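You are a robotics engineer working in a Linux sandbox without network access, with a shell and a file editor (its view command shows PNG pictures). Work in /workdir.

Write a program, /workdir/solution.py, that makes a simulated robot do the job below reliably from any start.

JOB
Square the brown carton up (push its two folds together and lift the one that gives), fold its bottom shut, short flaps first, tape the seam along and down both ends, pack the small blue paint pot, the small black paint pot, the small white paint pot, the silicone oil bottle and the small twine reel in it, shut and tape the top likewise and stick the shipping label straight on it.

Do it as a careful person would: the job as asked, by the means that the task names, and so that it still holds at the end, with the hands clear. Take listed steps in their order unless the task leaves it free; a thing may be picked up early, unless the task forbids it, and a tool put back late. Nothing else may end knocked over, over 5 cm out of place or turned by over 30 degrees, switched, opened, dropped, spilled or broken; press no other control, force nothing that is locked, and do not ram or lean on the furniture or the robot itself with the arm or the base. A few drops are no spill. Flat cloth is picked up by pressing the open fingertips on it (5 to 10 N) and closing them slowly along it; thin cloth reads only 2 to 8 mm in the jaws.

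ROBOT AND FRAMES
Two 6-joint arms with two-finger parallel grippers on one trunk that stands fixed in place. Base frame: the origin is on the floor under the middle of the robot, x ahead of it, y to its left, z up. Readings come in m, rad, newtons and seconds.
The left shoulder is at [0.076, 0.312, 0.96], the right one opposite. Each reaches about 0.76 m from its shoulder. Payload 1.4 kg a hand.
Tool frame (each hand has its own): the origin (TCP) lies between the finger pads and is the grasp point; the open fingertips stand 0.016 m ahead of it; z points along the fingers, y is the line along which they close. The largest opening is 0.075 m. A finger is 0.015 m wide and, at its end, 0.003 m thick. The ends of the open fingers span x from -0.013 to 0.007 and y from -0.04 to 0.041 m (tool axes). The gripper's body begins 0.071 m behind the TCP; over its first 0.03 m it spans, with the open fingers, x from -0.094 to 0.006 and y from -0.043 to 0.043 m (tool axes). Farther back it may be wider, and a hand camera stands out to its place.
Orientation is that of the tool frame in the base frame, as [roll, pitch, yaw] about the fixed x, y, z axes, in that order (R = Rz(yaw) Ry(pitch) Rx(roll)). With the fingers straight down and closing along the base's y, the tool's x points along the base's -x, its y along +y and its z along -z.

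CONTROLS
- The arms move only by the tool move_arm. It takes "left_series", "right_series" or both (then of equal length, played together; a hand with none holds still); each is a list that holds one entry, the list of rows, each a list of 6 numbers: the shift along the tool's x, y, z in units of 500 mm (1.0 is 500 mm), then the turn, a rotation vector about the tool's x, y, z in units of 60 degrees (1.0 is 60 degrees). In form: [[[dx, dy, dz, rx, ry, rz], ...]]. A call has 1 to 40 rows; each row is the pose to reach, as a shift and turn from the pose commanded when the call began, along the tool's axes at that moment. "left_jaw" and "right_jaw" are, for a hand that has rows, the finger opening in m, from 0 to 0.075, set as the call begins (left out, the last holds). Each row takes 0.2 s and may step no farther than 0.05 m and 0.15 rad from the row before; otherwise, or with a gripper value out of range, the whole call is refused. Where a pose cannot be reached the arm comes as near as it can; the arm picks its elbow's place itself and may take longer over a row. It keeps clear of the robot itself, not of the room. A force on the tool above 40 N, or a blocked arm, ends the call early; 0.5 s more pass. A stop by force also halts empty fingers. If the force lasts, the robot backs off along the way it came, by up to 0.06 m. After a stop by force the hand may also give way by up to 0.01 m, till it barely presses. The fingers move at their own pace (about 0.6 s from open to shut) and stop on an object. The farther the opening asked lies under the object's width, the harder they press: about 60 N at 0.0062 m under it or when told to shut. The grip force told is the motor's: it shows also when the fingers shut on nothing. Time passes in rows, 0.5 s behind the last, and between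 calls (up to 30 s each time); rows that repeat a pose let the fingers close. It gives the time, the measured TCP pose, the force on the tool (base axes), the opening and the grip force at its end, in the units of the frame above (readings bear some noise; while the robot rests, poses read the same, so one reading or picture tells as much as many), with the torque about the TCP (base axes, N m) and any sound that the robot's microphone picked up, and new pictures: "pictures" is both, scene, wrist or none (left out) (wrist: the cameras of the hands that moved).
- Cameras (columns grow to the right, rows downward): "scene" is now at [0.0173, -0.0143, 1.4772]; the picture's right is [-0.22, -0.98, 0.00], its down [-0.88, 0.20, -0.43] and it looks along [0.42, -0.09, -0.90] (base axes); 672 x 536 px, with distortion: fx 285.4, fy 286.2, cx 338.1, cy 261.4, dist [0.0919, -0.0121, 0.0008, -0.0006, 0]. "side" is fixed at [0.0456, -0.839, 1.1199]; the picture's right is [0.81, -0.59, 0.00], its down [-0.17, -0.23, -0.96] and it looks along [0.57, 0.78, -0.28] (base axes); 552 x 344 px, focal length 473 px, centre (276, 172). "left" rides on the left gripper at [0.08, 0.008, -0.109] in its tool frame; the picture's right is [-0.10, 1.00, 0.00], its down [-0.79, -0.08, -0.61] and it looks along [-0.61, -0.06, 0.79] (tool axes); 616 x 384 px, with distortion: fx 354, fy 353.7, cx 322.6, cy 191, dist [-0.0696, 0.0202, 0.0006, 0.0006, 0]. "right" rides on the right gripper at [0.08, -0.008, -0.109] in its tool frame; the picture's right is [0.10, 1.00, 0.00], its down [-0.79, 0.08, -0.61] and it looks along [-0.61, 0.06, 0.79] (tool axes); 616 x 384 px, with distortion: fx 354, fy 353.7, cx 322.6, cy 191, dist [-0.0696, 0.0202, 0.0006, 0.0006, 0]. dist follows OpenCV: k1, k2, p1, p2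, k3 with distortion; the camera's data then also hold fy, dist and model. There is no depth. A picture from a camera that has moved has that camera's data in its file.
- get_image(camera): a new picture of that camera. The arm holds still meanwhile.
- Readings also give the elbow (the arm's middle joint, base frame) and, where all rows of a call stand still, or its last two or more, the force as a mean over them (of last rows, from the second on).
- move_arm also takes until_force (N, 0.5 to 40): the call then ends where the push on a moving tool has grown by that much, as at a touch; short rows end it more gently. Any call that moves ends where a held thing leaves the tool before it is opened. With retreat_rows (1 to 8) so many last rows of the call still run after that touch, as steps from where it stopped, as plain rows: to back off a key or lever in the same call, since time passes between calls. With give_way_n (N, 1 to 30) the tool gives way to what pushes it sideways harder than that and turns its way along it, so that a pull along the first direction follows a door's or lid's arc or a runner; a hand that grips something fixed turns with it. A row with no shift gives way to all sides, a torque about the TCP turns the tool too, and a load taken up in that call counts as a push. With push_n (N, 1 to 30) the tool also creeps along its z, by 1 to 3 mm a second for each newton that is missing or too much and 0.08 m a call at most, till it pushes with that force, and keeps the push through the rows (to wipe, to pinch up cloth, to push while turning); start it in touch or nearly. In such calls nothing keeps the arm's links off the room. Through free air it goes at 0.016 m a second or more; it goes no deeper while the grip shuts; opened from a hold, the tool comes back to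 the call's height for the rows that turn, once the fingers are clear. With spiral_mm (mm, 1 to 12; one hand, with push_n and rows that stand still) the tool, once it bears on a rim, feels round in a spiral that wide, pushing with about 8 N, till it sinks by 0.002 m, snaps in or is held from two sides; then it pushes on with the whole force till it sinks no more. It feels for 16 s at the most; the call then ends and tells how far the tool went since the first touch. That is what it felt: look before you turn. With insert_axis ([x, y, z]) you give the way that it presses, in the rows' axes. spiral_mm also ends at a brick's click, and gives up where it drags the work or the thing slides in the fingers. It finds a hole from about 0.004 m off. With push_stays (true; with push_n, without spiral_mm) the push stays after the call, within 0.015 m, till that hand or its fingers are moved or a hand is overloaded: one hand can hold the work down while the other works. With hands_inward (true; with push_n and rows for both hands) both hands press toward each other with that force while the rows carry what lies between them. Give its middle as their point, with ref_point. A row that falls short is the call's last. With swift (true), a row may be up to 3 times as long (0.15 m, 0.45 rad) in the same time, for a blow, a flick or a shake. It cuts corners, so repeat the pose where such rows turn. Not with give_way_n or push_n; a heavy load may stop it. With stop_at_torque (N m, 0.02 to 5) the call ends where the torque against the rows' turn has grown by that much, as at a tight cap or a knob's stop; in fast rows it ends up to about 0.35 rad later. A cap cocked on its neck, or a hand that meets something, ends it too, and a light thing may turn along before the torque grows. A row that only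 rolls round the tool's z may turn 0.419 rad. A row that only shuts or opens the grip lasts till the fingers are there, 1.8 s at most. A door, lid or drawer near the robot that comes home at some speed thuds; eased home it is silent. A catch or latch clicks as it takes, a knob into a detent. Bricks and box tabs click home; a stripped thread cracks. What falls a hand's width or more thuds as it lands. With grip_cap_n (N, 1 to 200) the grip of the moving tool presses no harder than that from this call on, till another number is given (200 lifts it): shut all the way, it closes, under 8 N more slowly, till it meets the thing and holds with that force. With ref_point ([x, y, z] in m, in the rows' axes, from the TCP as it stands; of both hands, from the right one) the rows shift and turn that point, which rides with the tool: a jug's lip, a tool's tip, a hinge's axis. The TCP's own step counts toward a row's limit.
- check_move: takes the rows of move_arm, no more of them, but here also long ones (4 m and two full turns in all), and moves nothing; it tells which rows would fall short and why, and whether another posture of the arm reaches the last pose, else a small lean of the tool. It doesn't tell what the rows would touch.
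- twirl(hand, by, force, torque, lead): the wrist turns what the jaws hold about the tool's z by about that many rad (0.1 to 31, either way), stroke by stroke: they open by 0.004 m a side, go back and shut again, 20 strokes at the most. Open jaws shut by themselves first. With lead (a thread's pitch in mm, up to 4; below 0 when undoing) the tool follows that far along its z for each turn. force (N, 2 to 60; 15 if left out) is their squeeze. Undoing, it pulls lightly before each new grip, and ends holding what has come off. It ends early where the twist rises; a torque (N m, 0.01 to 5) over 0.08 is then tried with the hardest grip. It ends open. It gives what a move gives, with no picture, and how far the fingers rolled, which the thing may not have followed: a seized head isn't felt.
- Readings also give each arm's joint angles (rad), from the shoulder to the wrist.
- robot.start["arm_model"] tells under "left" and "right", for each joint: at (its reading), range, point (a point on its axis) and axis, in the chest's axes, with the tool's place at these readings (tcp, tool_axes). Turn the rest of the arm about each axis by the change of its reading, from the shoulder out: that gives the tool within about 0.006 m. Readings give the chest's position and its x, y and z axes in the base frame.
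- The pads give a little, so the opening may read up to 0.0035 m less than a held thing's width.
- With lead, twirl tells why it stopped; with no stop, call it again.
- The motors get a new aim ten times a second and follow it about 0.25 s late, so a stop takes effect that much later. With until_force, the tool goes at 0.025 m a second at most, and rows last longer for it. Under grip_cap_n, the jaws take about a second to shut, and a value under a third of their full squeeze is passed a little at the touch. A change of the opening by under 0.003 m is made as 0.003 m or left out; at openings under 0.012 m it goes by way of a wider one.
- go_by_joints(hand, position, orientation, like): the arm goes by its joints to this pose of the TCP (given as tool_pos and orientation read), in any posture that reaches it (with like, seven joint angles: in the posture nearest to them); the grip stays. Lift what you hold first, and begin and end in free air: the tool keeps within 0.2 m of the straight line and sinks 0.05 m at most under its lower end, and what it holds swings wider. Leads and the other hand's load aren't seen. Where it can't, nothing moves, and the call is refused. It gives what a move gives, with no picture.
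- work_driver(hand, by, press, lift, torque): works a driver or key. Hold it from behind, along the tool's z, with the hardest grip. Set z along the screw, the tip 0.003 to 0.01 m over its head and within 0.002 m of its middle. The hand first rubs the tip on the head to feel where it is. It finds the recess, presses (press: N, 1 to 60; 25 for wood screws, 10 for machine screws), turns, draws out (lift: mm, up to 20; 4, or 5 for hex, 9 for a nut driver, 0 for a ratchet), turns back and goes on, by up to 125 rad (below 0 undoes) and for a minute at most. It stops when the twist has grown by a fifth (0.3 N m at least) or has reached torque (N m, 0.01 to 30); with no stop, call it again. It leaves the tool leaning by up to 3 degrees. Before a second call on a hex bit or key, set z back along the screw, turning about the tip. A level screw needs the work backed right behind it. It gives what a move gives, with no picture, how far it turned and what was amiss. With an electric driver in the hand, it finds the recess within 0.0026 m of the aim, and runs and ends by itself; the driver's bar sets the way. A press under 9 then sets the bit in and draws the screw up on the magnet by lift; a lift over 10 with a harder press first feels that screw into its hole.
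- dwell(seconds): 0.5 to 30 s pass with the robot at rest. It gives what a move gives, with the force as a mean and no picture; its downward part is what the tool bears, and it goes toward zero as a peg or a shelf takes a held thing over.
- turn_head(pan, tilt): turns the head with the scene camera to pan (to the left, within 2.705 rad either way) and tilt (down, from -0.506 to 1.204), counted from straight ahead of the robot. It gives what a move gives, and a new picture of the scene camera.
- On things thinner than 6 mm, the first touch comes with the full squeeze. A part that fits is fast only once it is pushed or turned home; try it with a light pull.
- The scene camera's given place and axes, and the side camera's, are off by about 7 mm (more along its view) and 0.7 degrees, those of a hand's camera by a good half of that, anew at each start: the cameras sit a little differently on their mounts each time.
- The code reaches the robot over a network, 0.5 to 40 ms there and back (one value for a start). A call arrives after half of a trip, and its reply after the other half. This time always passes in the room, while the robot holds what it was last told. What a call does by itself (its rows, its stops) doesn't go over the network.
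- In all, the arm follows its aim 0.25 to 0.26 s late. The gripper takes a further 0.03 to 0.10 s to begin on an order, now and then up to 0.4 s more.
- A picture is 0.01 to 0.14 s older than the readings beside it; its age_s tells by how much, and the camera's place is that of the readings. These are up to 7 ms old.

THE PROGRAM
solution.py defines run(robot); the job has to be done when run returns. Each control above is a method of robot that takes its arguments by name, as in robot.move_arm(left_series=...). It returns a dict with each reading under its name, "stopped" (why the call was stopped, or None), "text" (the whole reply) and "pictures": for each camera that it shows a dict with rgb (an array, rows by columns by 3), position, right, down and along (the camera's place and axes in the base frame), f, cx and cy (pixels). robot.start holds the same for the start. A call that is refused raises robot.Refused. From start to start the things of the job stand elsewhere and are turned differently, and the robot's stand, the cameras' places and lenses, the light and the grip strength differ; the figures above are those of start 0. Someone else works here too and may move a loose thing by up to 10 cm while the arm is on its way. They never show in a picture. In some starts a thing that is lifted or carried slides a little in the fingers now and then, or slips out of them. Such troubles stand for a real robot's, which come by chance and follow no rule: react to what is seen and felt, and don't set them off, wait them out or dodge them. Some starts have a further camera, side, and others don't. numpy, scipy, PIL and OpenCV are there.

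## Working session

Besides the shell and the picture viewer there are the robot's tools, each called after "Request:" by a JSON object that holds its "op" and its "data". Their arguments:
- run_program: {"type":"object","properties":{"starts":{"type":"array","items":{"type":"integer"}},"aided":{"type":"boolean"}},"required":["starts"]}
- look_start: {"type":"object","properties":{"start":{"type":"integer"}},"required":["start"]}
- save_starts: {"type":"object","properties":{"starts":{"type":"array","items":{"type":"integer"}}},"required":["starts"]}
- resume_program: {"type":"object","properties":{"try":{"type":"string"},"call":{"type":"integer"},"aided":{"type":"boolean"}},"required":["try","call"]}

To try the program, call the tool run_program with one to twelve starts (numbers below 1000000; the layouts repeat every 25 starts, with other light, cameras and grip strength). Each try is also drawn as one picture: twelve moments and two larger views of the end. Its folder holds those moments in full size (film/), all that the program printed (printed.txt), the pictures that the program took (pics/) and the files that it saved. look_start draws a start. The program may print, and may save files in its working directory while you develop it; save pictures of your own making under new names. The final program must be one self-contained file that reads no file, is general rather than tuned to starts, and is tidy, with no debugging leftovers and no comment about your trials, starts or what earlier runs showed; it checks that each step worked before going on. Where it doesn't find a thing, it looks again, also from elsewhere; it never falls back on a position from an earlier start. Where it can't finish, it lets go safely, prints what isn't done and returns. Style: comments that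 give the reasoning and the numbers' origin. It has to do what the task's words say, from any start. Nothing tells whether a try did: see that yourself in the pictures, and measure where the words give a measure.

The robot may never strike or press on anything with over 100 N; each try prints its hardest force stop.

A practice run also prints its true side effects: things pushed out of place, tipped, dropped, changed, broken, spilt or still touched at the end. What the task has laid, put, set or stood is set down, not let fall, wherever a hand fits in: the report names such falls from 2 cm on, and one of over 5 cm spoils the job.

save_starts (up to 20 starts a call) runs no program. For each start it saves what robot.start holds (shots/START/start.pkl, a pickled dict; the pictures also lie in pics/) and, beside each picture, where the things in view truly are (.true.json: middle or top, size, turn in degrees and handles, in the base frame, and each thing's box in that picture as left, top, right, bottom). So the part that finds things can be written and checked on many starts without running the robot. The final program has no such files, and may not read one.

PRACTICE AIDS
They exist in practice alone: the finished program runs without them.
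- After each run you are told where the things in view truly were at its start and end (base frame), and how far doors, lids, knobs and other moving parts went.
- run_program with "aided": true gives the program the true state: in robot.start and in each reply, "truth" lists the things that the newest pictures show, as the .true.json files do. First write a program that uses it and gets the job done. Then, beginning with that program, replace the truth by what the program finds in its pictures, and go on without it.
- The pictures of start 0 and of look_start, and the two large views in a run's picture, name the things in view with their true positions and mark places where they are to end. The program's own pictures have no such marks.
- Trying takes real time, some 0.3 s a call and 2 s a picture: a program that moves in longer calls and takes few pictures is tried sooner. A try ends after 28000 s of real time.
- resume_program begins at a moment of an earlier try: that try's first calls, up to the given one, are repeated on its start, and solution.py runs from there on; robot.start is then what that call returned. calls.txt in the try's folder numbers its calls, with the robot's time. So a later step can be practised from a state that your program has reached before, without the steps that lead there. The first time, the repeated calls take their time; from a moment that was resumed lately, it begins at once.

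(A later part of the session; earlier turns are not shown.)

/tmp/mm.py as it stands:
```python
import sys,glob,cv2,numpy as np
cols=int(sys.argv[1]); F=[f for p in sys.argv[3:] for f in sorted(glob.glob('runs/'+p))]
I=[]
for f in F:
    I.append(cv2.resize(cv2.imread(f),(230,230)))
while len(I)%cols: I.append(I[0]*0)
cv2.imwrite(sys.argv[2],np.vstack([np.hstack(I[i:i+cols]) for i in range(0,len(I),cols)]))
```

Request:
{"op": "run_program", "data": {"starts": [184,173,172,185,186,187,188,189]}}

```text
start 184: the program ran to its end; ended at 368 s after 153 calls; force stops 0; side effects: none; picture: runs/145_start184/film.png
truly, at the start (base frame, m): brown carton middle [0.49, -0.248, 0.742], turned -97.0 degrees; small blue paint pot middle [0.492, 0.117, 0.776], turned -97.0 degrees; brown carton inside top [0.446, -0.242, 0.821], turned -97.0 degrees; small black paint pot middle [0.493, 0.039, 0.776], turned -89.0 degrees; small white paint pot middle [0.495, -0.039, 0.776], turned -81.0 degrees; silicone oil bottle middle [0.412, 0.083, 0.783], turned -89.0 degrees; small twine reel middle [0.414, -0.007, 0.772], turned 91.0 degrees; shipping label middle [0.604, -0.026, 0.815], turned -94.0 degrees; brown carton left bottom flap middle [0.408, -0.209, 0.748], turned to 0.0 degrees (shut 90.0, open 0.0); brown carton front bottom flap middle [0.401, -0.236, 0.742], turned to 0.0 degrees (shut 90.0, open 0.0); brown carton left wall middle [0.494, -0.22, 0.748], turned to 2.0 degrees (shut 90.0, open 0.0); brown carton back bottom flap middle [0.381, -0.389, 0.751], turned to 0.0 degrees (shut 90.0, open 0.0); brown carton right bottom flap middle [0.381, -0.417, 0.744], turned to -0.0 degrees (shut 90.0, open 0.0); brown carton back wall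 middle [0.47, -0.401, 0.751], turned to 178.0 degrees (shut 90.0, open 0.0); brown carton left top flap middle [0.579, -0.231, 0.748], turned to 0.0 degrees (shut 90.0, open 0.0); brown carton right wall middle [0.467, -0.429, 0.744], turned to 2.0 degrees (shut 90.0, open 0.0)
truly, at the end (base frame, m): brown carton middle [0.49, -0.248, 0.742], turned -97.0 degrees; small blue paint pot middle [0.492, 0.117, 0.776], turned -97.0 degrees; brown carton inside top [0.446, -0.242, 0.821], turned -97.0 degrees; small black paint pot middle [0.455, 0.034, 0.776], turned -36.0 degrees; small white paint pot middle [0.355, -0.109, 0.77], turned -46.0 degrees; silicone oil bottle middle [0.412, 0.083, 0.783], turned -89.0 degrees; small twine reel middle [0.425, -0.011, 0.772], turned 90.0 degrees; shipping label middle [0.604, -0.026, 0.815], turned -94.0 degrees
truly, parts that move: brown carton left bottom flap turns from 90 (shut) to 0 (open) degrees: 0 at the start, 0 to 0 on the way, 0 at the end; brown carton front bottom flap turns from 90 (shut) to 0 (open) degrees: 0 at the start, 0 to 0 on the way, 0 at the end; brown carton left wall turns from 90 (shut) to 0 (open) degrees: 2 at the start, 2 to 2 on the way, 2 at the end; brown carton back bottom flap turns from 90 (shut) to 0 (open) degrees: 0 at the start, 0 to 0 on the way, 0 at the end; brown carton right bottom flap turns from 90 (shut) to 0 (open) degrees: -0 at the start, -0 to -0 on the way, -0 at the end; brown carton back wall turns from 90 (shut) to 0 (open) degrees: 178 at the start, 178 to 178 on the way, 178 at the end; brown carton left top flap turns from 90 (shut) to 0 (open) degrees: 0 at the start, 0 to 0 on the way, 0 at the end; brown carton right wall turns from 90 (shut) to 0 (open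) degrees: 2 at the start, 2 to 2 on the way, 2 at the end

start 173: the program ran to its end; ended at 242 s after 118 calls; force stops 0; side effects: none; picture: runs/145_start173/film.png
truly, at the start (base frame, m): brown carton middle [0.525, -0.172, 0.742], turned -90.0 degrees; small blue paint pot middle [0.512, 0.173, 0.776], turned -98.0 degrees; brown carton inside top [0.48, -0.172, 0.821], turned -90.0 degrees; small black paint pot middle [0.512, 0.095, 0.776], turned -90.0 degrees; small white paint pot middle [0.512, 0.017, 0.776], turned -82.0 degrees; silicone oil bottle middle [0.432, 0.14, 0.783], turned -90.0 degrees; small twine reel middle [0.432, 0.05, 0.772], turned 90.0 degrees; shipping label middle [0.639, 0.09, 0.815], turned -90.0 degrees; brown carton left bottom flap middle [0.439, -0.144, 0.748], turned to 0.0 degrees (shut 90.0, open 0.0); brown carton front bottom flap middle [0.435, -0.172, 0.742], turned to 0.0 degrees (shut 90.0, open 0.0); brown carton left wall middle [0.525, -0.144, 0.748], turned to 2.0 degrees (shut 90.0, open 0.0); brown carton back bottom flap middle [0.435, -0.327, 0.751], turned to 0.0 degrees (shut 90.0, open 0.0); brown carton right bottom flap middle [0.439, -0.354, 0.744], turned to -0.0 degrees (shut 90.0, open 0.0); brown carton back wall middle [0.525, -0.327, 0.751], turned to 178.0 degrees (shut 90.0, open 0.0); order board middle [0.47, 0.095, 0.743], turned -90.0 degrees; brown carton left top flap middle [0.611, -0.144, 0.748], turned to 0.0 degrees (shut 90.0, open 0.0)
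truly, at the end (base frame, m): brown carton middle [0.525, -0.172, 0.742], turned -90.0 degrees; small blue paint pot middle [0.484, 0.201, 0.776], turned -121.0 degrees; brown carton inside top [0.48, -0.172, 0.821], turned -90.0 degrees; small black paint pot middle [0.512, 0.095, 0.776], turned -90.0 degrees; small white paint pot middle [0.512, 0.017, 0.776], turned -82.0 degrees; silicone oil bottle middle [0.425, 0.118, 0.783], turned 104.0 degrees; small twine reel middle [0.432, 0.05, 0.772], turned 90.0 degrees; shipping label middle [0.639, 0.09, 0.815], turned -90.0 degrees
truly, parts that move: brown carton left bottom flap turns from 90 (shut) to 0 (open) degrees: 0 at the start, 0 to 0 on the way, 0 at the end; brown carton front bottom flap turns from 90 (shut) to 0 (open) degrees: 0 at the start, 0 to 0 on the way, 0 at the end; brown carton left wall turns from 90 (shut) to 0 (open) degrees: 2 at the start, 2 to 2 on the way, 2 at the end; brown carton back bottom flap turns from 90 (shut) to 0 (open) degrees: 0 at the start, 0 to 0 on the way, 0 at the end; brown carton right bottom flap turns from 90 (shut) to 0 (open) degrees: -0 at the start, -0 to -0 on the way, -0 at the end; brown carton back wall turns from 90 (shut) to 0 (open) degrees: 178 at the start, 178 to 178 on the way, 178 at the end; brown carton left top flap turns from 90 (shut) to 0 (open) degrees: 0 at the start, 0 to 0 on the way, 0 at the end; brown carton front top flap turns from 90 (shut) to 0 (open) degrees: 0 at the start, 0 to 0 on the way, 0 at the end

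start 172: the program ran to its end; ended at 242 s after 111 calls; force stops 0; side effects: none; picture: runs/145_start172/film.png
truly, at the start (base frame, m): brown carton middle [0.506, -0.07, 0.742], turned -85.0 degrees; small blue paint pot middle [0.428, 0.089, 0.776], turned 81.0 degrees; brown carton inside top [0.462, -0.074, 0.821], turned -85.0 degrees; small black paint pot middle [0.429, 0.167, 0.776], turned 89.0 degrees; small white paint pot middle [0.43, 0.245, 0.776], turned 97.0 degrees; silicone oil bottle middle [0.508, 0.121, 0.783], turned 89.0 degrees; small twine reel middle [0.51, 0.211, 0.772], turned -91.0 degrees; shipping label middle [0.636, 0.149, 0.815], turned -94.0 degrees; order board middle [0.471, 0.167, 0.743], turned 89.0 degrees; brown carton left bottom flap middle [0.418, -0.05, 0.748], turned to 0.0 degrees (shut 90.0, open 0.0); brown carton front bottom flap middle [0.417, -0.078, 0.742], turned to 0.0 degrees (shut 90.0, open 0.0); brown carton left wall middle [0.504, -0.043, 0.748], turned to 2.0 degrees (shut 90.0, open 0.0); brown carton back bottom flap middle [0.43, -0.232, 0.751], turned to 0.0 degrees (shut 90.0, open 0.0); brown carton right bottom flap middle [0.436, -0.26, 0.744], turned to -0.0 degrees (shut 90.0, open 0.0); brown carton back wall middle [0.52, -0.225, 0.751], turned to 178.0 degrees (shut 90.0, open 0.0); label feeder middle [0.662, 0.148, 0.777], turned -94.0 degrees
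truly, at the end (base frame, m): brown carton middle [0.506, -0.07, 0.742], turned -85.0 degrees; small blue paint pot middle [0.475, 0.06, 0.776], turned 79.0 degrees; brown carton inside top [0.462, -0.074, 0.821], turned -85.0 degrees; small black paint pot middle [0.429, 0.167, 0.776], turned 89.0 degrees; small white paint pot middle [0.43, 0.245, 0.776], turned 97.0 degrees; silicone oil bottle middle [0.509, 0.121, 0.783], turned 89.0 degrees; small twine reel middle [0.537, 0.261, 0.772], turned -80.0 degrees; shipping label middle [0.636, 0.149, 0.815], turned -94.0 degrees
truly, parts that move: brown carton left bottom flap turns from 90 (shut) to 0 (open) degrees: 0 at the start, 0 to 0 on the way, 0 at the end; brown carton front bottom flap turns from 90 (shut) to 0 (open) degrees: 0 at the start, 0 to 0 on the way, 0 at the end; brown carton left wall turns from 90 (shut) to 0 (open) degrees: 2 at the start, 2 to 2 on the way, 2 at the end; brown carton back bottom flap turns from 90 (shut) to 0 (open) degrees: 0 at the start, 0 to 0 on the way, 0 at the end; brown carton right bottom flap turns from 90 (shut) to 0 (open) degrees: -0 at the start, -0 to -0 on the way, -0 at the end; brown carton back wall turns from 90 (shut) to 0 (open) degrees: 178 at the start, 178 to 178 on the way, 178 at the end; brown carton left top flap turns from 90 (shut) to 0 (open) degrees: 0 at the start, 0 to 0 on the way, 0 at the end; brown carton front top flap turns from 90 (shut) to 0 (open) degrees: 0 at the start, 0 to 0 on the way, 0 at the end

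start 185: the program ran to its end; ended at 234 s after 120 calls; force stops 0; side effects: none; picture: runs/145_start185/film.png
truly, at the start (base frame, m): brown carton middle [0.441, -0.098, 0.742], turned -95.0 degrees; small blue paint pot middle [0.412, 0.273, 0.776], turned -98.0 degrees; brown carton inside top [0.397, -0.095, 0.821], turned -95.0 degrees; small black paint pot middle [0.412, 0.195, 0.776], turned -90.0 degrees; small white paint pot middle [0.412, 0.117, 0.776], turned -82.0 degrees; silicone oil bottle middle [0.332, 0.24, 0.783], turned -90.0 degrees; small twine reel middle [0.332, 0.15, 0.772], turned 90.0 degrees; shipping label middle [0.539, 0.19, 0.815], turned -90.0 degrees; brown carton left bottom flap middle [0.358, -0.064, 0.748], turned to 0.0 degrees (shut 90.0, open 0.0); brown carton front bottom flap middle [0.351, -0.091, 0.742], turned to 0.0 degrees (shut 90.0, open 0.0); order board middle [0.37, 0.195, 0.743], turned -90.0 degrees; brown carton left wall middle [0.444, -0.071, 0.748], turned to 2.0 degrees (shut 90.0, open 0.0); brown carton back bottom flap middle [0.339, -0.245, 0.751], turned to 0.0 degrees (shut 90.0, open 0.0); brown carton right bottom flap middle [0.34, -0.273, 0.744], turned to -0.0 degrees (shut 90.0, open 0.0); brown carton back wall middle [0.429, -0.253, 0.751], turned to 178.0 degrees (shut 90.0, open 0.0); brown carton left top flap middle [0.529, -0.078, 0.748], turned to 0.0 degrees (shut 90.0, open 0.0)
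truly, at the end (base frame, m): brown carton middle [0.441, -0.098, 0.742], turned -95.0 degrees; small blue paint pot middle [0.412, 0.273, 0.776], turned -98.0 degrees; brown carton inside top [0.397, -0.095, 0.821], turned -95.0 degrees; small black paint pot middle [0.412, 0.195, 0.776], turned -90.0 degrees; small white paint pot middle [0.385, 0.091, 0.776], turned -38.0 degrees; silicone oil bottle middle [0.473, 0.06, 0.777], turned -178.0 degrees; small twine reel middle [0.332, 0.15, 0.772], turned 90.0 degrees; shipping label middle [0.539, 0.19, 0.815], turned -90.0 degrees
truly, parts that move: brown carton left bottom flap turns from 90 (shut) to 0 (open) degrees: 0 at the start, 0 to 0 on the way, 0 at the end; brown carton front bottom flap turns from 90 (shut) to 0 (open) degrees: 0 at the start, 0 to 0 on the way, 0 at the end; brown carton left wall turns from 90 (shut) to 0 (open) degrees: 2 at the start, 2 to 2 on the way, 2 at the end; brown carton back bottom flap turns from 90 (shut) to 0 (open) degrees: 0 at the start, 0 to 0 on the way, 0 at the end; brown carton right bottom flap turns from 90 (shut) to 0 (open) degrees: -0 at the start, -0 to -0 on the way, -0 at the end; brown carton back wall turns from 90 (shut) to 0 (open) degrees: 178 at the start, 178 to 178 on the way, 178 at the end; brown carton left top flap turns from 90 (shut) to 0 (open) degrees: 0 at the start, 0 to 0 on the way, 0 at the end; brown carton right wall turns from 90 (shut) to 0 (open) degrees: 2 at the start, 2 to 2 on the way, 2 at the end

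start 186: the program ran to its end; ended at 315 s after 129 calls; force stops 0; side effects: none; picture: runs/145_start186/film.png
truly, at the start (base frame, m): brown carton middle [0.435, -0.218, 0.742], turned -90.0 degrees; small blue paint pot middle [0.353, 0.063, 0.776], turned -8.0 degrees; brown carton inside top [0.391, -0.218, 0.821], turned -90.0 degrees; small black paint pot middle [0.431, 0.063, 0.776], turned 0.0 degrees; small white paint pot middle [0.509, 0.063, 0.776], turned 8.0 degrees; silicone oil bottle middle [0.386, -0.017, 0.783], turned 0.0 degrees; small twine reel middle [0.476, -0.017, 0.772], turned -180.0 degrees; shipping label middle [0.606, 0.056, 0.815], turned -96.0 degrees; brown carton left bottom flap middle [0.349, -0.191, 0.748], turned to 0.0 degrees (shut 90.0, open 0.0); brown carton front bottom flap middle [0.345, -0.218, 0.742], turned to 0.0 degrees (shut 90.0, open 0.0); brown carton back bottom flap middle [0.346, -0.373, 0.751], turned to 0.0 degrees (shut 90.0, open 0.0); brown carton left wall middle [0.435, -0.19, 0.748], turned to 2.0 degrees (shut 90.0, open 0.0); brown carton back wall middle [0.436, -0.373, 0.751], turned to 178.0 degrees (shut 90.0, open 0.0); brown carton left top flap middle [0.521, -0.19, 0.748], turned to 0.0 degrees (shut 90.0, open 0.0); brown carton front top flap middle [0.525, -0.217, 0.742], turned to 0.0 degrees (shut 90.0, open 0.0); brown carton back top flap middle [0.526, -0.372, 0.751], turned to 0.0 degrees (shut 90.0, open 0.0)
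truly, at the end (base frame, m): brown carton middle [0.435, -0.218, 0.742], turned -90.0 degrees; small blue paint pot middle [0.353, 0.063, 0.776], turned -8.0 degrees; brown carton inside top [0.391, -0.218, 0.821], turned -90.0 degrees; small black paint pot middle [0.386, 0.141, 0.77], turned 176.0 degrees; small white paint pot middle [0.509, 0.063, 0.776], turned 8.0 degrees; silicone oil bottle middle [0.386, -0.017, 0.783], turned 0.0 degrees; small twine reel middle [0.525, -0.046, 0.772], turned 169.0 degrees; shipping label middle [0.606, 0.056, 0.815], turned -96.0 degrees
truly, parts that move: brown carton left bottom flap turns from 90 (shut) to 0 (open) degrees: 0 at the start, 0 to 0 on the way, 0 at the end; brown carton front bottom flap turns from 90 (shut) to 0 (open) degrees: 0 at the start, 0 to 0 on the way, 0 at the end; brown carton back bottom flap turns from 90 (shut) to 0 (open) degrees: 0 at the start, 0 to 0 on the way, 0 at the end; brown carton left wall turns from 90 (shut) to 0 (open) degrees: 2 at the start, 2 to 2 on the way, 2 at the end; brown carton back wall turns from 90 (shut) to 0 (open) degrees: 178 at the start, 178 to 178 on the way, 178 at the end; brown carton left top flap turns from 90 (shut) to 0 (open) degrees: 0 at the start, 0 to 0 on the way, 0 at the end; brown carton front top flap turns from 90 (shut) to 0 (open) degrees: 0 at the start, 0 to 0 on the way, 0 at the end; brown carton back top flap turns from 90 (shut) to 0 (open) degrees: 0 at the start, 0 to 0 on the way, 0 at the end

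start 187: the program ran to its end; ended at 748 s after 301 calls; force stops 0; side effects: none; picture: runs/145_start187/film.png
truly, at the start (base frame, m): brown carton middle [0.477, -0.166, 0.742], turned -103.0 degrees; small blue paint pot middle [0.506, 0.022, 0.776], turned 170.0 degrees; brown carton inside top [0.434, -0.156, 0.821], turned -103.0 degrees; small black paint pot middle [0.428, 0.025, 0.776], turned 178.0 degrees; small white paint pot middle [0.351, 0.028, 0.776], turned -174.0 degrees; silicone oil bottle middle [0.476, 0.104, 0.783], turned 178.0 degrees; small twine reel middle [0.386, 0.107, 0.772], turned -2.0 degrees; shipping label middle [0.612, 0.152, 0.815], turned -108.0 degrees; brown carton front bottom flap middle [0.389, -0.146, 0.742], turned to 0.0 degrees (shut 90.0, open 0.0); brown carton left bottom flap middle [0.399, -0.12, 0.748], turned to 0.0 degrees (shut 90.0, open 0.0); brown carton back bottom flap middle [0.356, -0.297, 0.751], turned to 0.0 degrees (shut 90.0, open 0.0); brown carton right bottom flap middle [0.354, -0.325, 0.744], turned to -0.0 degrees (shut 90.0, open 0.0); brown carton left wall middle [0.483, -0.139, 0.748], turned to 2.0 degrees (shut 90.0, open 0.0); brown carton back wall middle [0.444, -0.317, 0.751], turned to 178.0 degrees (shut 90.0, open 0.0); brown carton right wall middle [0.438, -0.344, 0.744], turned to 2.0 degrees (shut 90.0, open 0.0); order board middle [0.43, 0.067, 0.743], turned 178.0 degrees
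truly, at the end (base frame, m): brown carton middle [0.488, -0.169, 0.742], turned -106.0 degrees; small blue paint pot middle [0.353, -0.058, 0.77], turned -90.0 degrees; brown carton inside top [0.445, -0.157, 0.821], turned -106.0 degrees; small black paint pot middle [0.428, 0.025, 0.776], turned 178.0 degrees; small white paint pot middle [0.35, 0.028, 0.776], turned -174.0 degrees; silicone oil bottle middle [0.553, -0.04, 0.777], turned 151.0 degrees; small twine reel middle [0.386, 0.107, 0.772], turned -2.0 degrees; shipping label middle [0.612, 0.152, 0.815], turned -108.0 degrees
truly, parts that move: brown carton front bottom flap turns from 90 (shut) to 0 (open) degrees: 0 at the start, 0 to 0 on the way, 0 at the end; brown carton left bottom flap turns from 90 (shut) to 0 (open) degrees: 0 at the start, 0 to 0.2 on the way, 0.2 at the end; brown carton back bottom flap turns from 90 (shut) to 0 (open) degrees: 0 at the start, 0 to 0 on the way, 0 at the end; brown carton right bottom flap turns from 90 (shut) to 0 (open) degrees: -0 at the start, -0 to -0 on the way, -0 at the end; brown carton left wall turns from 90 (shut) to 0 (open) degrees: 2 at the start, 2 to 2 on the way, 2 at the end; brown carton back wall turns from 90 (shut) to 0 (open) degrees: 178 at the start, 178 to 178 on the way, 178 at the end; brown carton right wall turns from 90 (shut) to 0 (open) degrees: 2 at the start, 2 to 2 on the way, 2 at the end; brown carton left top flap turns from 90 (shut) to 0 (open) degrees: 0 at the start, 0 to 0 on the way, 0 at the end

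start 188: the program ran to its end; ended at 416 s after 171 calls; force stops 0; side effects: none; picture: runs/145_start188/film.png
truly, at the start (base frame, m): brown carton middle [0.408, -0.153, 0.742], turned -74.0 degrees; small blue paint pot middle [0.433, 0.242, 0.776], turned -91.0 degrees; brown carton inside top [0.365, -0.165, 0.821], turned -74.0 degrees; small black paint pot middle [0.443, 0.165, 0.776], turned -83.0 degrees; small white paint pot middle [0.453, 0.087, 0.776], turned -75.0 degrees; silicone oil bottle middle [0.358, 0.199, 0.783], turned -83.0 degrees; small twine reel middle [0.37, 0.11, 0.772], turned 97.0 degrees; shipping label middle [0.566, 0.128, 0.815], turned -100.0 degrees; brown carton left bottom flap middle [0.318, -0.15, 0.748], turned to 0.0 degrees (shut 90.0, open 0.0); brown carton left wall middle [0.401, -0.126, 0.748], turned to 2.0 degrees (shut 90.0, open 0.0); brown carton front bottom flap middle [0.322, -0.177, 0.742], turned to 0.0 degrees (shut 90.0, open 0.0); brown carton left top flap middle [0.484, -0.103, 0.748], turned to 0.0 degrees (shut 90.0, open 0.0); brown carton front top flap middle [0.495, -0.128, 0.742], turned to 0.0 degrees (shut 90.0, open 0.0); brown carton back bottom flap middle [0.364, -0.326, 0.751], turned to 0.0 degrees (shut 90.0, open 0.0); brown carton back wall middle [0.451, -0.302, 0.751], turned to 178.0 degrees (shut 90.0, open 0.0); brown carton right bottom flap middle [0.375, -0.352, 0.744], turned to -0.0 degrees (shut 90.0, open 0.0)
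truly, at the end (base frame, m): brown carton middle [0.412, -0.159, 0.742], turned -77.0 degrees; small blue paint pot middle [0.406, 0.032, 0.762], turned -81.0 degrees; brown carton inside top [0.369, -0.169, 0.821], turned -77.0 degrees; small black paint pot middle [0.442, 0.177, 0.776], turned -82.0 degrees; small white paint pot middle [0.307, -0.043, 0.762], turned 72.0 degrees; silicone oil bottle middle [0.357, 0.21, 0.783], turned -82.0 degrees; small twine reel middle [0.37, 0.12, 0.772], turned 98.0 degrees; shipping label middle [0.566, 0.128, 0.815], turned -100.0 degrees
truly, parts that move: brown carton left bottom flap turns from 90 (shut) to 0 (open) degrees: 0 at the start, 0 to 0 on the way, 0 at the end; brown carton left wall turns from 90 (shut) to 0 (open) degrees: 2 at the start, 2 to 2 on the way, 2 at the end; brown carton front bottom flap turns from 90 (shut) to 0 (open) degrees: 0 at the start, 0 to 0 on the way, 0 at the end; brown carton left top flap turns from 90 (shut) to 0 (open) degrees: 0 at the start, 0 to 0.3 on the way, 0.3 at the end; brown carton front top flap turns from 90 (shut) to 0 (open) degrees: 0 at the start, 0 to 0 on the way, 0 at the end; brown carton back bottom flap turns from 90 (shut) to 0 (open) degrees: 0 at the start, 0 to 0 on the way, 0 at the end; brown carton back wall turns from 90 (shut) to 0 (open) degrees: 178 at the start, 178 to 178 on the way, 178 at the end; brown carton right bottom flap turns from 90 (shut) to 0 (open) degrees: -0 at the start, -0 to -0 on the way, -0 at the end

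start 189: the program ran to its end; ended at 357 s after 133 calls; force stops 0; side effects: none; picture: runs/145_start189/film.png
truly, at the start (base frame, m): brown carton middle [0.512, -0.195, 0.742], turned -65.0 degrees; small blue paint pot middle [0.477, 0.077, 0.776], turned 102.0 degrees; brown carton inside top [0.471, -0.213, 0.821], turned -65.0 degrees; small black paint pot middle [0.451, 0.15, 0.776], turned 110.0 degrees; small white paint pot middle [0.424, 0.224, 0.776], turned 118.0 degrees; silicone oil bottle middle [0.541, 0.135, 0.783], turned 110.0 degrees; small twine reel middle [0.511, 0.22, 0.772], turned -70.0 degrees; shipping label middle [0.673, 0.076, 0.815], turned -106.0 degrees; brown carton left bottom flap middle [0.422, -0.206, 0.748], turned to 0.0 degrees (shut 90.0, open 0.0); brown carton front bottom flap middle [0.43, -0.232, 0.742], turned to 0.0 degrees (shut 90.0, open 0.0); brown carton left wall middle [0.5, -0.169, 0.748], turned to 2.0 degrees (shut 90.0, open 0.0); brown carton left top flap middle [0.578, -0.133, 0.748], turned to 0.0 degrees (shut 90.0, open 0.0); brown carton back bottom flap middle [0.495, -0.373, 0.751], turned to 0.0 degrees (shut 90.0, open 0.0); brown carton front top flap middle [0.593, -0.157, 0.742], turned to 0.0 degrees (shut 90.0, open 0.0); brown carton right bottom flap middle [0.51, -0.396, 0.744], turned to -0.0 degrees (shut 90.0, open 0.0); brown carton back wall middle [0.576, -0.335, 0.751], turned to 178.0 degrees (shut 90.0, open 0.0)
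truly, at the end (base frame, m): brown carton middle [0.512, -0.195, 0.742], turned -65.0 degrees; small blue paint pot middle [0.477, 0.077, 0.776], turned 102.0 degrees; brown carton inside top [0.471, -0.213, 0.821], turned -65.0 degrees; small black paint pot middle [0.451, 0.15, 0.776], turned 110.0 degrees; small white paint pot middle [0.445, 0.259, 0.776], turned 132.0 degrees; silicone oil bottle middle [0.541, 0.135, 0.783], turned 110.0 degrees; small twine reel middle [0.517, 0.264, 0.772], turned -78.0 degrees; shipping label middle [0.673, 0.076, 0.815], turned -106.0 degrees
truly, parts that move: brown carton left bottom flap turns from 90 (shut) to 0 (open) degrees: 0 at the start, 0 to 0 on the way, 0 at the end; brown carton front bottom flap turns from 90 (shut) to 0 (open) degrees: 0 at the start, 0 to 0 on the way, 0 at the end; brown carton left wall turns from 90 (shut) to 0 (open) degrees: 2 at the start, 2 to 2 on the way, 2 at the end; brown carton left top flap turns from 90 (shut) to 0 (open) degrees: 0 at the start, 0 to 0 on the way, 0 at the end; brown carton back bottom flap turns from 90 (shut) to 0 (open) degrees: 0 at the start, 0 to 0 on the way, 0 at the end; brown carton front top flap turns from 90 (shut) to 0 (open) degrees: 0 at the start, 0 to 0 on the way, 0 at the end; brown carton right bottom flap turns from 90 (shut) to 0 (open) degrees: -0 at the start, -0 to -0 on the way, -0 at the end; brown carton back wall turns from 90 (shut) to 0 (open) degrees: 178 at the start, 178 to 178 on the way, 178 at the end
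```

```bash
cd /workdir; for r in runs/145_*; do echo "#### $r"; grep -E "see label|SURE label" $r/out.txt | head -1; sed -n '/fake/,$p' $r/out.txt | grep -E "^==|Could|attitude|stand |GAVE|Trace|Error|SURE|lying" | cut -c1-130; done
```

```text
#### runs/145_start172
   37 see label [0.647 0.153] -3 0.99 0.84 1.3 e  
== 37 t74 (80s) fake
== 37 t74 (80s) topple 0
== 47 t99 (88s) stand 0
   48 UNSURE blue paint pot [0.44  0.092] -1 0.00 -0.14 10.0 e  
   attitude 2.38 1.77 [1.7 1.8 1.7 1.5 1.4 1.4 1.4 1.3 1.4 1.6 1.7 1.7 1.4 1.3 1.3 1.3 1.2 1.4]
== 69 t143 (128s) topple 4
== 79 t156 (134s) stand 4
   80 UNSURE twine reel [0.521 0.215] 0 0.02 0.04 9.9 e  
   attitude 2.29 1.11 [0.4 0.5 0.7 0.8 1.  0.9 0.8 1.  1.  0.9 1.1 1.1 1.1 1.  1.  1.  0.8 0.6]
   attitude 2.3 1.14 [0.4 0.6 0.7 0.9 1.  0.8 1.  1.  0.9 1.  1.  1.1 1.1 1.  1.  1.  0.8 0.6]
   attitude 2.31 1.14 [0.4 0.6 0.7 0.8 0.7 0.8 1.  1.  0.9 1.  1.  1.1 1.1 1.  1.  0.9 0.8 0.6]
== 111 t242 (224s) DONE
#### runs/145_start173
   37 see label [0.645 0.087] -1 0.98 0.84 1.1 e  
== 37 t90 (73s) fake
== 37 t90 (73s) topple 3
== 47 t115 (81s) stand 3
   48 UNSURE oil bottle [0.441 0.139] 0 0.00 -0.06 10.0 e  
   attitude 1.18 2.61 [1.  1.  0.9 1.3 2.1 2.1 1.7 1.2 0.9 0.8 0.9 0.9 1.3 2.3 2.6 1.7 1.3 0.9]
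   stand left (35, -1) -0.01 [0.426 0.12  0.746] -0.05 [0.718 0.026]
== 86 t188 (137s) topple 0
== 96 t202 (145s) stand 0
   97 UNSURE blue paint pot [0.516 0.17 ] 0 0.00 -0.09 10.0 e  
   attitude 2.74 1.83 [1.6 1.7 1.8 1.6 1.7 1.6 1.5 1.2 1.4 1.7 1.7 1.8 1.7 1.6 1.6 1.4 1.4 1.4]
== 118 t242 (183s) DONE
#### runs/145_start184
   37 see label [ 0.61  -0.021] -4 0.77 0.62 1.2 e  
== 37 t76 (59s) fake
== 37 t76 (59s) topple 2
== 47 t103 (68s) stand 2
   48 UNSURE white paint pot [ 0.498 -0.036] -1 0.08 0.03 8.2 e  
   attitude 1.55 1.84 [1.  1.1 1.1 1.5 1.8 1.8 1.8 1.5 1.2 1.  1.1 0.9 1.1 1.7 1.2 1.5 1.3 1.1]
   51 UNSURE white paint pot [ 0.474 -0.081] -81 0.91 0.30 2.9 e  
   stand right (-15, 1) -0.72 [ 0.368 -0.041  0.762] -0.13 [0.214 0.01 ]
   attitude 1.7 2.74 [1.7 2.3 2.7 2.  1.5 1.1 1.3 1.4 1.5 1.6 2.3 2.4 2.1 1.6 1.3 1.4 1.4 1.5]
   stand left (35, -1) 0.0 [ 0.36  -0.105  0.74 ] -0.07 [0.872 0.018]
== 119 t307 (269s) topple 1
== 129 t322 (275s) stand 1
   130 UNSURE black paint pot [0.493 0.048] 0 0.03 0.20 9.8 e  
   attitude 2.19 1.55 [1.3 1.5 1.5 1.5 1.5 1.4 1.2 1.3 1.4 1.5 1.4 1.4 1.5 1.1 1.1 1.2 1.2 1.4]
== 153 t368 (306s) DONE
#### runs/145_start185
   37 see label [0.533 0.194] 2 0.96 0.86 0.9 e  
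== 37 t81 (82s) fake
== 37 t81 (82s) topple 2
== 47 t105 (90s) stand 2
   48 UNSURE white paint pot [0.408 0.117] 0 0.03 0.18 9.6 e  
   attitude 2.11 1.5 [0.9 1.5 1.4 1.  0.8 0.8 0.8 0.8 0.8 1.  1.  1.1 1.3 0.6 0.7 0.6 0.6 0.6]
   51 UNSURE white paint pot [0.389 0.083] 0 0.56 0.34 1.7 e  
== 71 t150 (128s) topple 3
== 81 t163 (134s) stand 3
   82 UNSURE oil bottle [0.327 0.243] 0 0.00 0.02 10.0 e  
   attitude 1.58 2.55 [0.9 1.  1.1 2.  1.9 1.5 1.  0.9 1.  0.9 0.9 1.3 2.2 2.5 1.6 1.  0.8 1. ]
   stand left (35, -1) -0.25 [0.468 0.06  0.74 ] -0.05 [0.827 0.016]
== 120 t234 (185s) DONE
#### runs/145_start186
   37 see label [0.618 0.048] -4 0.95 0.85 1.0 e  
== 37 t84 (69s) fake
== 37 t84 (69s) topple 4
== 47 t112 (78s) stand 4
   48 UNSURE twine reel [ 0.485 -0.022] 0 0.00 -0.05 10.0 e  
   attitude 2.16 1.14 [0.6 0.8 1.1 1.  0.8 1.1 1.1 1.1 1.  1.1 1.1 1.  0.8 0.5 0.2 0.5 0.5 0.3]
   attitude 2.16 1.15 [0.6 0.8 1.1 1.  0.8 1.  1.1 1.1 1.1 1.  1.1 1.  0.7 0.5 0.2 0.5 0.5 0.3]
   attitude 2.14 1.19 [0.6 0.9 1.2 1.  0.8 1.2 1.1 1.1 1.1 1.  1.2 1.  0.9 0.7 0.5 0.4 0.6 0.4]
== 80 t226 (190s) topple 1
== 90 t241 (196s) stand 1
   91 UNSURE black paint pot [0.442 0.059] 0 0.00 -0.01 10.0 e  
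   attitude 1.39 2.28 [1.1 1.1 1.3 1.6 1.9 2.2 2.1 1.6 1.3 1.  1.1 1.5 1.5 2.  2.3 2.  1.7 1.3]
   stand left (55, 1) 0.0 [0.393 0.135 0.74 ] -0.02 [0.266 0.036]
== 129 t315 (247s) DONE
#### runs/145_start187
   37 see label [0.602 0.148] -20 0.98 0.83 1.0 e  
== 37 t80 (82s) fake
== 37 t80 (82s) topple 3
== 47 t104 (90s) stand 3
   48 UNSURE oil bottle [0.472 0.1  ] 0 0.13 0.12 9.7 e  
   49 UNSURE oil bottle [0.525 0.067] 149 0.50 0.63 3.2 e  
   50 UNSURE oil bottle [0.525 0.068] 148 0.51 0.63 3.4 e  
   attitude 1.61 2.38 [1.3 1.1 0.9 1.2 1.1 1.3 1.6 2.4 2.1 1.6 1.1 1.  1.  0.9 1.1 1.4 1.7 1.8]
   stand left (0, -1) -1.16 [0.342 0.201 0.756] -0.1 [0.136 0.015]
   76 UNSURE oil bottle [0.345 0.201] -145 0.19 0.14 6.7 e  
   attitude 1.54 2.21 [1.3 1.8 2.2 1.5 1.3 1.1 1.1 1.1 1.1 1.4 1.7 1.9 1.5 1.1 0.9 0.8 1.  0.7]
   stand left (35, -1) -0.03 [ 0.537 -0.045  0.74 ] -0.11 [1.155 0.011]
== 114 t254 (223s) topple 0
== 124 t270 (230s) stand 0
   125 UNSURE blue paint pot [0.492 0.011] 0 0.00 -0.02 10.0 e  
   126 UNSURE blue paint pot [ 0.486 -0.016] -101 0.75 0.72 4.3 e  
   attitude 1.59 1.76 [1.3 1.2 1.3 1.5 1.7 1.8 1.4 1.2 1.5 1.3 1.3 1.3 1.5 1.6 1.7 1.5 1.3 1.5]
   130 UNSURE blue paint pot [ 0.48  -0.025] -82 0.53 0.70 1.1 e  
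   stand right (0, 1) -0.76 [ 0.332 -0.045  0.762] -0.1 [0.744 0.02 ]
   attitude 1.62 2.07 [1.2 1.2 1.5 2.  2.1 1.7 1.5 1.4 1.4 1.3 1.2 1.5 1.8 2.  1.6 1.5 1.4 1.3]
   stand right (0, 1) -0.2 [ 0.312 -0.12   0.762] -0.3 [ 0.86 -0.  ]
   attitude 1.58 2.1 [1.1 1.  1.4 1.6 2.  2.1 1.7 1.6 1.5 1.3 1.3 1.3 1.5 1.9 1.9 1.6 1.5 1.5]
   stand right (-15, 1) -0.34 [ 0.34  -0.064  0.762] -0.22 [0.408 0.003]
   attitude 1.83 2.01 [1.8 1.9 2.  1.7 1.5 1.5 1.4 1.3 1.6 1.8 2.  1.9 1.6 1.6 1.5 1.4 1.3 1.4]
   199 UNSURE blue paint pot [ 0.33  -0.063] -140 0.52 0.61 1.9 e  
Could not stand 0: the fingers missed the blue paint pot.
   attitude 1.87 2.0 [1.7 1.9 1.9 1.6 1.6 1.5 1.3 1.3 1.6 1.7 2.  1.9 1.6 1.5 1.5 1.3 1.3 1.5]
   215 UNSURE blue paint pot [ 0.282 -0.09 ] 24 0.48 0.62 1.7 e  
   217 UNSURE blue paint pot [ 0.284 -0.093] 22 0.17 0.22 6.1 e  
   attitude 1.88 2.01 [1.9 2.  1.9 1.6 1.6 1.5 1.4 1.4 1.6 1.8 2.  1.9 1.6 1.6 1.5 1.3 1.3 1.5]
   220 UNSURE blue paint pot [ 0.28  -0.086] 18 0.46 0.60 2.1 e  
   stand left (0, 1) -0.2 [0.488 0.075 0.768] -0.05 [0.415 0.022]
   attitude 2.06 2.26 [1.8 2.1 1.9 1.5 1.3 1.2 1.3 1.1 1.4 1.7 2.3 2.2 1.4 1.1 1.1 1.2 1.1 1.3]
   stand left (0, -1) -0.2 [0.337 0.197 0.762] -0.1 [0.136 0.017]
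   attitude 1.65 2.11 [1.5 1.9 2.1 1.8 1.5 1.4 1.4 1.2 1.2 1.4 1.8 1.8 1.8 1.5 1.3 1.5 1.2 1.3]
   265 UNSURE blue paint pot [0.333 0.195] -139 0.53 0.65 1.5 e  
   stand left (35, -1) 0.0 [ 0.342 -0.06   0.74 ] -0.11 [0.625 0.017]
== 301 t748 (507s) DONE
#### runs/145_start188
   37 see label [0.569 0.129] -10 0.90 0.83 0.9 e  
== 37 t87 (82s) fake
== 37 t87 (82s) topple 0
== 47 t110 (90s) stand 0
   48 UNSURE blue paint pot [0.436 0.244] -1 0.00 0.00 10.0 e  
   attitude 1.48 2.47 [2.5 1.8 1.4 1.3 1.5 1.2 1.5 1.7 2.3 2.4 1.9 1.5 1.2 1.3 1.3 1.5 1.6 2.4]
   stand left (55, 1) 0.0 [0.417 0.03  0.74 ] -0.07 [0.151 0.019]
== 86 t188 (147s) topple 2
== 96 t202 (155s) stand 2
   97 UNSURE white paint pot [0.459 0.09 ] -1 0.03 0.03 8.6 e  
   attitude 1.52 2.2 [1.5 1.4 1.1 1.4 1.9 2.2 1.8 1.5 1.2 1.2 1.3 1.2 1.6 1.9 2.  1.7 1.4 1.2]
   stand right (0, -1) -0.39 [ 0.356 -0.053  0.762] -0.09 [0.081 0.024]
   attitude 1.44 1.9 [1.7 1.5 1.2 0.9 1.2 1.2 1.5 1.2 1.9 1.8 1.5 1.2 1.  0.9 1.  1.5 1.3 1.9]
   127 UNSURE white paint pot [ 0.344 -0.068] 161 0.31 0.53 2.1 e  
Could not stand 2: the white paint pot is not to be made out.
   attitude 1.43 1.91 [1.8 1.4 1.1 1.3 1.3 1.1 1.5 1.2 1.9 1.7 1.5 1.2 0.9 1.2 1.1 1.5 1.3 1.9]
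   134 UNSURE white paint pot [ 0.291 -0.044] -20 0.52 0.49 2.8 e  
   attitude 1.5 1.92 [1.8 1.4 1.1 1.2 1.4 1.1 1.5 1.2 1.8 1.8 1.5 1.2 1.3 1.2 1.2 1.5 1.4 1.9]
   139 UNSURE white paint pot [ 0.345 -0.069] 159 0.39 0.53 1.8 e  
Could not stand 2: the white paint pot is not to be made out.
   attitude 1.41 1.94 [1.8 1.5 1.1 0.9 1.3 1.2 1.5 1.2 1.8 1.8 1.5 1.1 1.  1.2 1.  1.5 1.4 1.9]
   146 UNSURE white paint pot [ 0.344 -0.068] 157 0.40 0.53 1.6 e  
Could not stand 2: the white paint pot is not to be made out.
   attitude 1.4 1.93 [1.8 1.5 1.1 1.2 1.2 1.1 1.5 1.3 1.9 1.8 1.6 1.2 1.  0.9 0.9 1.5 1.4 1.9]
   153 UNSURE white paint pot [ 0.346 -0.068] 159 0.38 0.52 1.7 e  
Could not stand 2: the white paint pot is not to be made out.
   attitude 1.46 1.93 [1.8 1.4 1.1 0.9 1.1 1.1 1.5 1.2 1.8 1.9 1.5 1.2 1.  1.2 0.9 1.5 1.4 1.9]
   160 UNSURE white paint pot [ 0.344 -0.068] 159 0.33 0.55 1.9 e  
Could not stand 2: the white paint pot is not to be made out.
   attitude 1.38 1.91 [1.7 1.5 1.1 0.9 1.2 1.2 1.5 1.3 1.9 1.7 1.5 1.2 1.  1.2 0.9 1.5 1.4 1.9]
   167 UNSURE white paint pot [ 0.342 -0.067] 159 0.27 0.54 2.1 e  
Could not stand 2: the white paint pot is not to be made out.
GAVE UP
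#### runs/145_start189
   37 see label [0.656 0.071] -13 0.89 0.80 1.4 e  
== 37 t92 (75s) fake
== 37 t92 (75s) topple 2
== 47 t116 (83s) stand 2
   48 UNSURE white paint pot [0.413 0.215] 0 0.05 0.09 5.4 e  
   attitude 2.93 2.03 [1.5 1.9 2.  2.  1.8 1.5 1.5 1.4 1.4 1.6 2.  2.  1.9 1.9 1.6 1.5 1.4 1.3]
== 69 t156 (124s) topple 4
== 79 t169 (130s) stand 4
   80 UNSURE twine reel [0.5   0.207] 0 0.07 0.07 7.2 e  
   81 UNSURE twine reel [0.502 0.257] 0 0.51 0.62 1.6 e  
   82 UNSURE twine reel [0.502 0.257] 0 0.52 0.62 1.6 e  
   84 UNSURE twine reel [0.507 0.254] 0 0.51 0.59 1.8 e  
   86 UNSURE twine reel [0.5   0.261] -1 0.51 0.64 1.4 e  
Could not stand 4: the twine reel is not to be seen.
   90 UNSURE twine reel [0.502 0.257] 0 0.50 0.63 1.7 e  
   91 UNSURE twine reel [0.502 0.257] 0 0.50 0.63 1.6 e  
   93 UNSURE twine reel [0.507 0.255] 0 0.52 0.60 1.8 e  
   95 UNSURE twine reel [0.499 0.261] 0 0.51 0.64 1.4 e  
Could not stand 4: the twine reel is not to be seen.
   99 UNSURE twine reel [0.502 0.257] 0 0.51 0.64 1.6 e  
   100 UNSURE twine reel [0.502 0.257] 0 0.53 0.63 1.6 e  
   102 UNSURE twine reel [0.507 0.254] 0 0.52 0.60 1.8 e  
   104 UNSURE twine reel [0.5   0.261] 0 0.52 0.65 1.4 e  
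Could not stand 4: the twine reel is not to be seen.
   108 UNSURE twine reel [0.502 0.257] 0 0.51 0.63 1.7 e  
   109 UNSURE twine reel [0.502 0.257] 0 0.52 0.63 1.7 e  
   111 UNSURE twine reel [0.507 0.254] 0 0.53 0.60 1.8 e  
   113 UNSURE twine reel [0.499 0.261] 0 0.51 0.64 1.4 e  
Could not stand 4: the twine reel is not to be seen.
   117 UNSURE twine reel [0.502 0.257] 0 0.52 0.61 1.6 e  
   118 UNSURE twine reel [0.502 0.257] 0 0.53 0.61 1.6 e  
   120 UNSURE twine reel [0.507 0.254] 0 0.51 0.58 1.8 e  
   122 UNSURE twine reel [0.5   0.261] 0 0.50 0.64 1.4 e  
Could not stand 4: the twine reel is not to be seen.
   126 UNSURE twine reel [0.502 0.258] 0 0.50 0.63 1.6 e  
   127 UNSURE twine reel [0.502 0.258] 0 0.50 0.63 1.6 e  
   129 UNSURE twine reel [0.508 0.254] 0 0.51 0.58 1.8 e  
   131 UNSURE twine reel [0.499 0.261] 0 0.52 0.64 1.4 e  
Could not stand 4: the twine reel is not to be seen.
GAVE UP
```

```bash
cd /workdir; grep -h "twine reel \[" runs/143_*/out.txt | awk '{for(i=1;i<=NF;i++) if($i=="e") print $(i-3)}' | sort | uniq -c | tr '\n' ' '; echo; for w in "blue paint pot" "black paint pot" "white paint pot" "oil bottle"; do grep -h "$w \[" runs/143_*/out.txt | awk '{for(i=1;i<=NF;i++) if($i=="e") printf "%.1f\n", $(i-3)}' | sort | uniq -c | tr '\n' ' '; echo; done; python /tmp/mm.py 6 v/m.png '145_start188/o01[0-4]*' '145_start189/o008[01]*' '145_start187/o01[3-9]*' '145_start187/o02[0-2]*'
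```

```text
      1 0.00       2 0.66       8 0.70       7 0.71       5 0.73       1 0.74      12 0.75       1 0.81       1 0.83       2 0.94       1 0.98      69 1.00 
      7 0.9      56 1.0 
      2 0.2       5 0.3       6 0.4       4 0.5       4 0.6       4 0.7      17 0.8       8 0.9      56 1.0 
      3 0.0       1 0.1       2 0.2       2 0.3       1 0.4       4 0.5       2 0.6       1 0.7      14 0.8      11 0.9      81 1.0 
      1 0.0       1 0.1       7 0.3       1 0.4      11 0.5      16 0.6       2 0.7       6 0.8      72 0.9      21 1.0 
```

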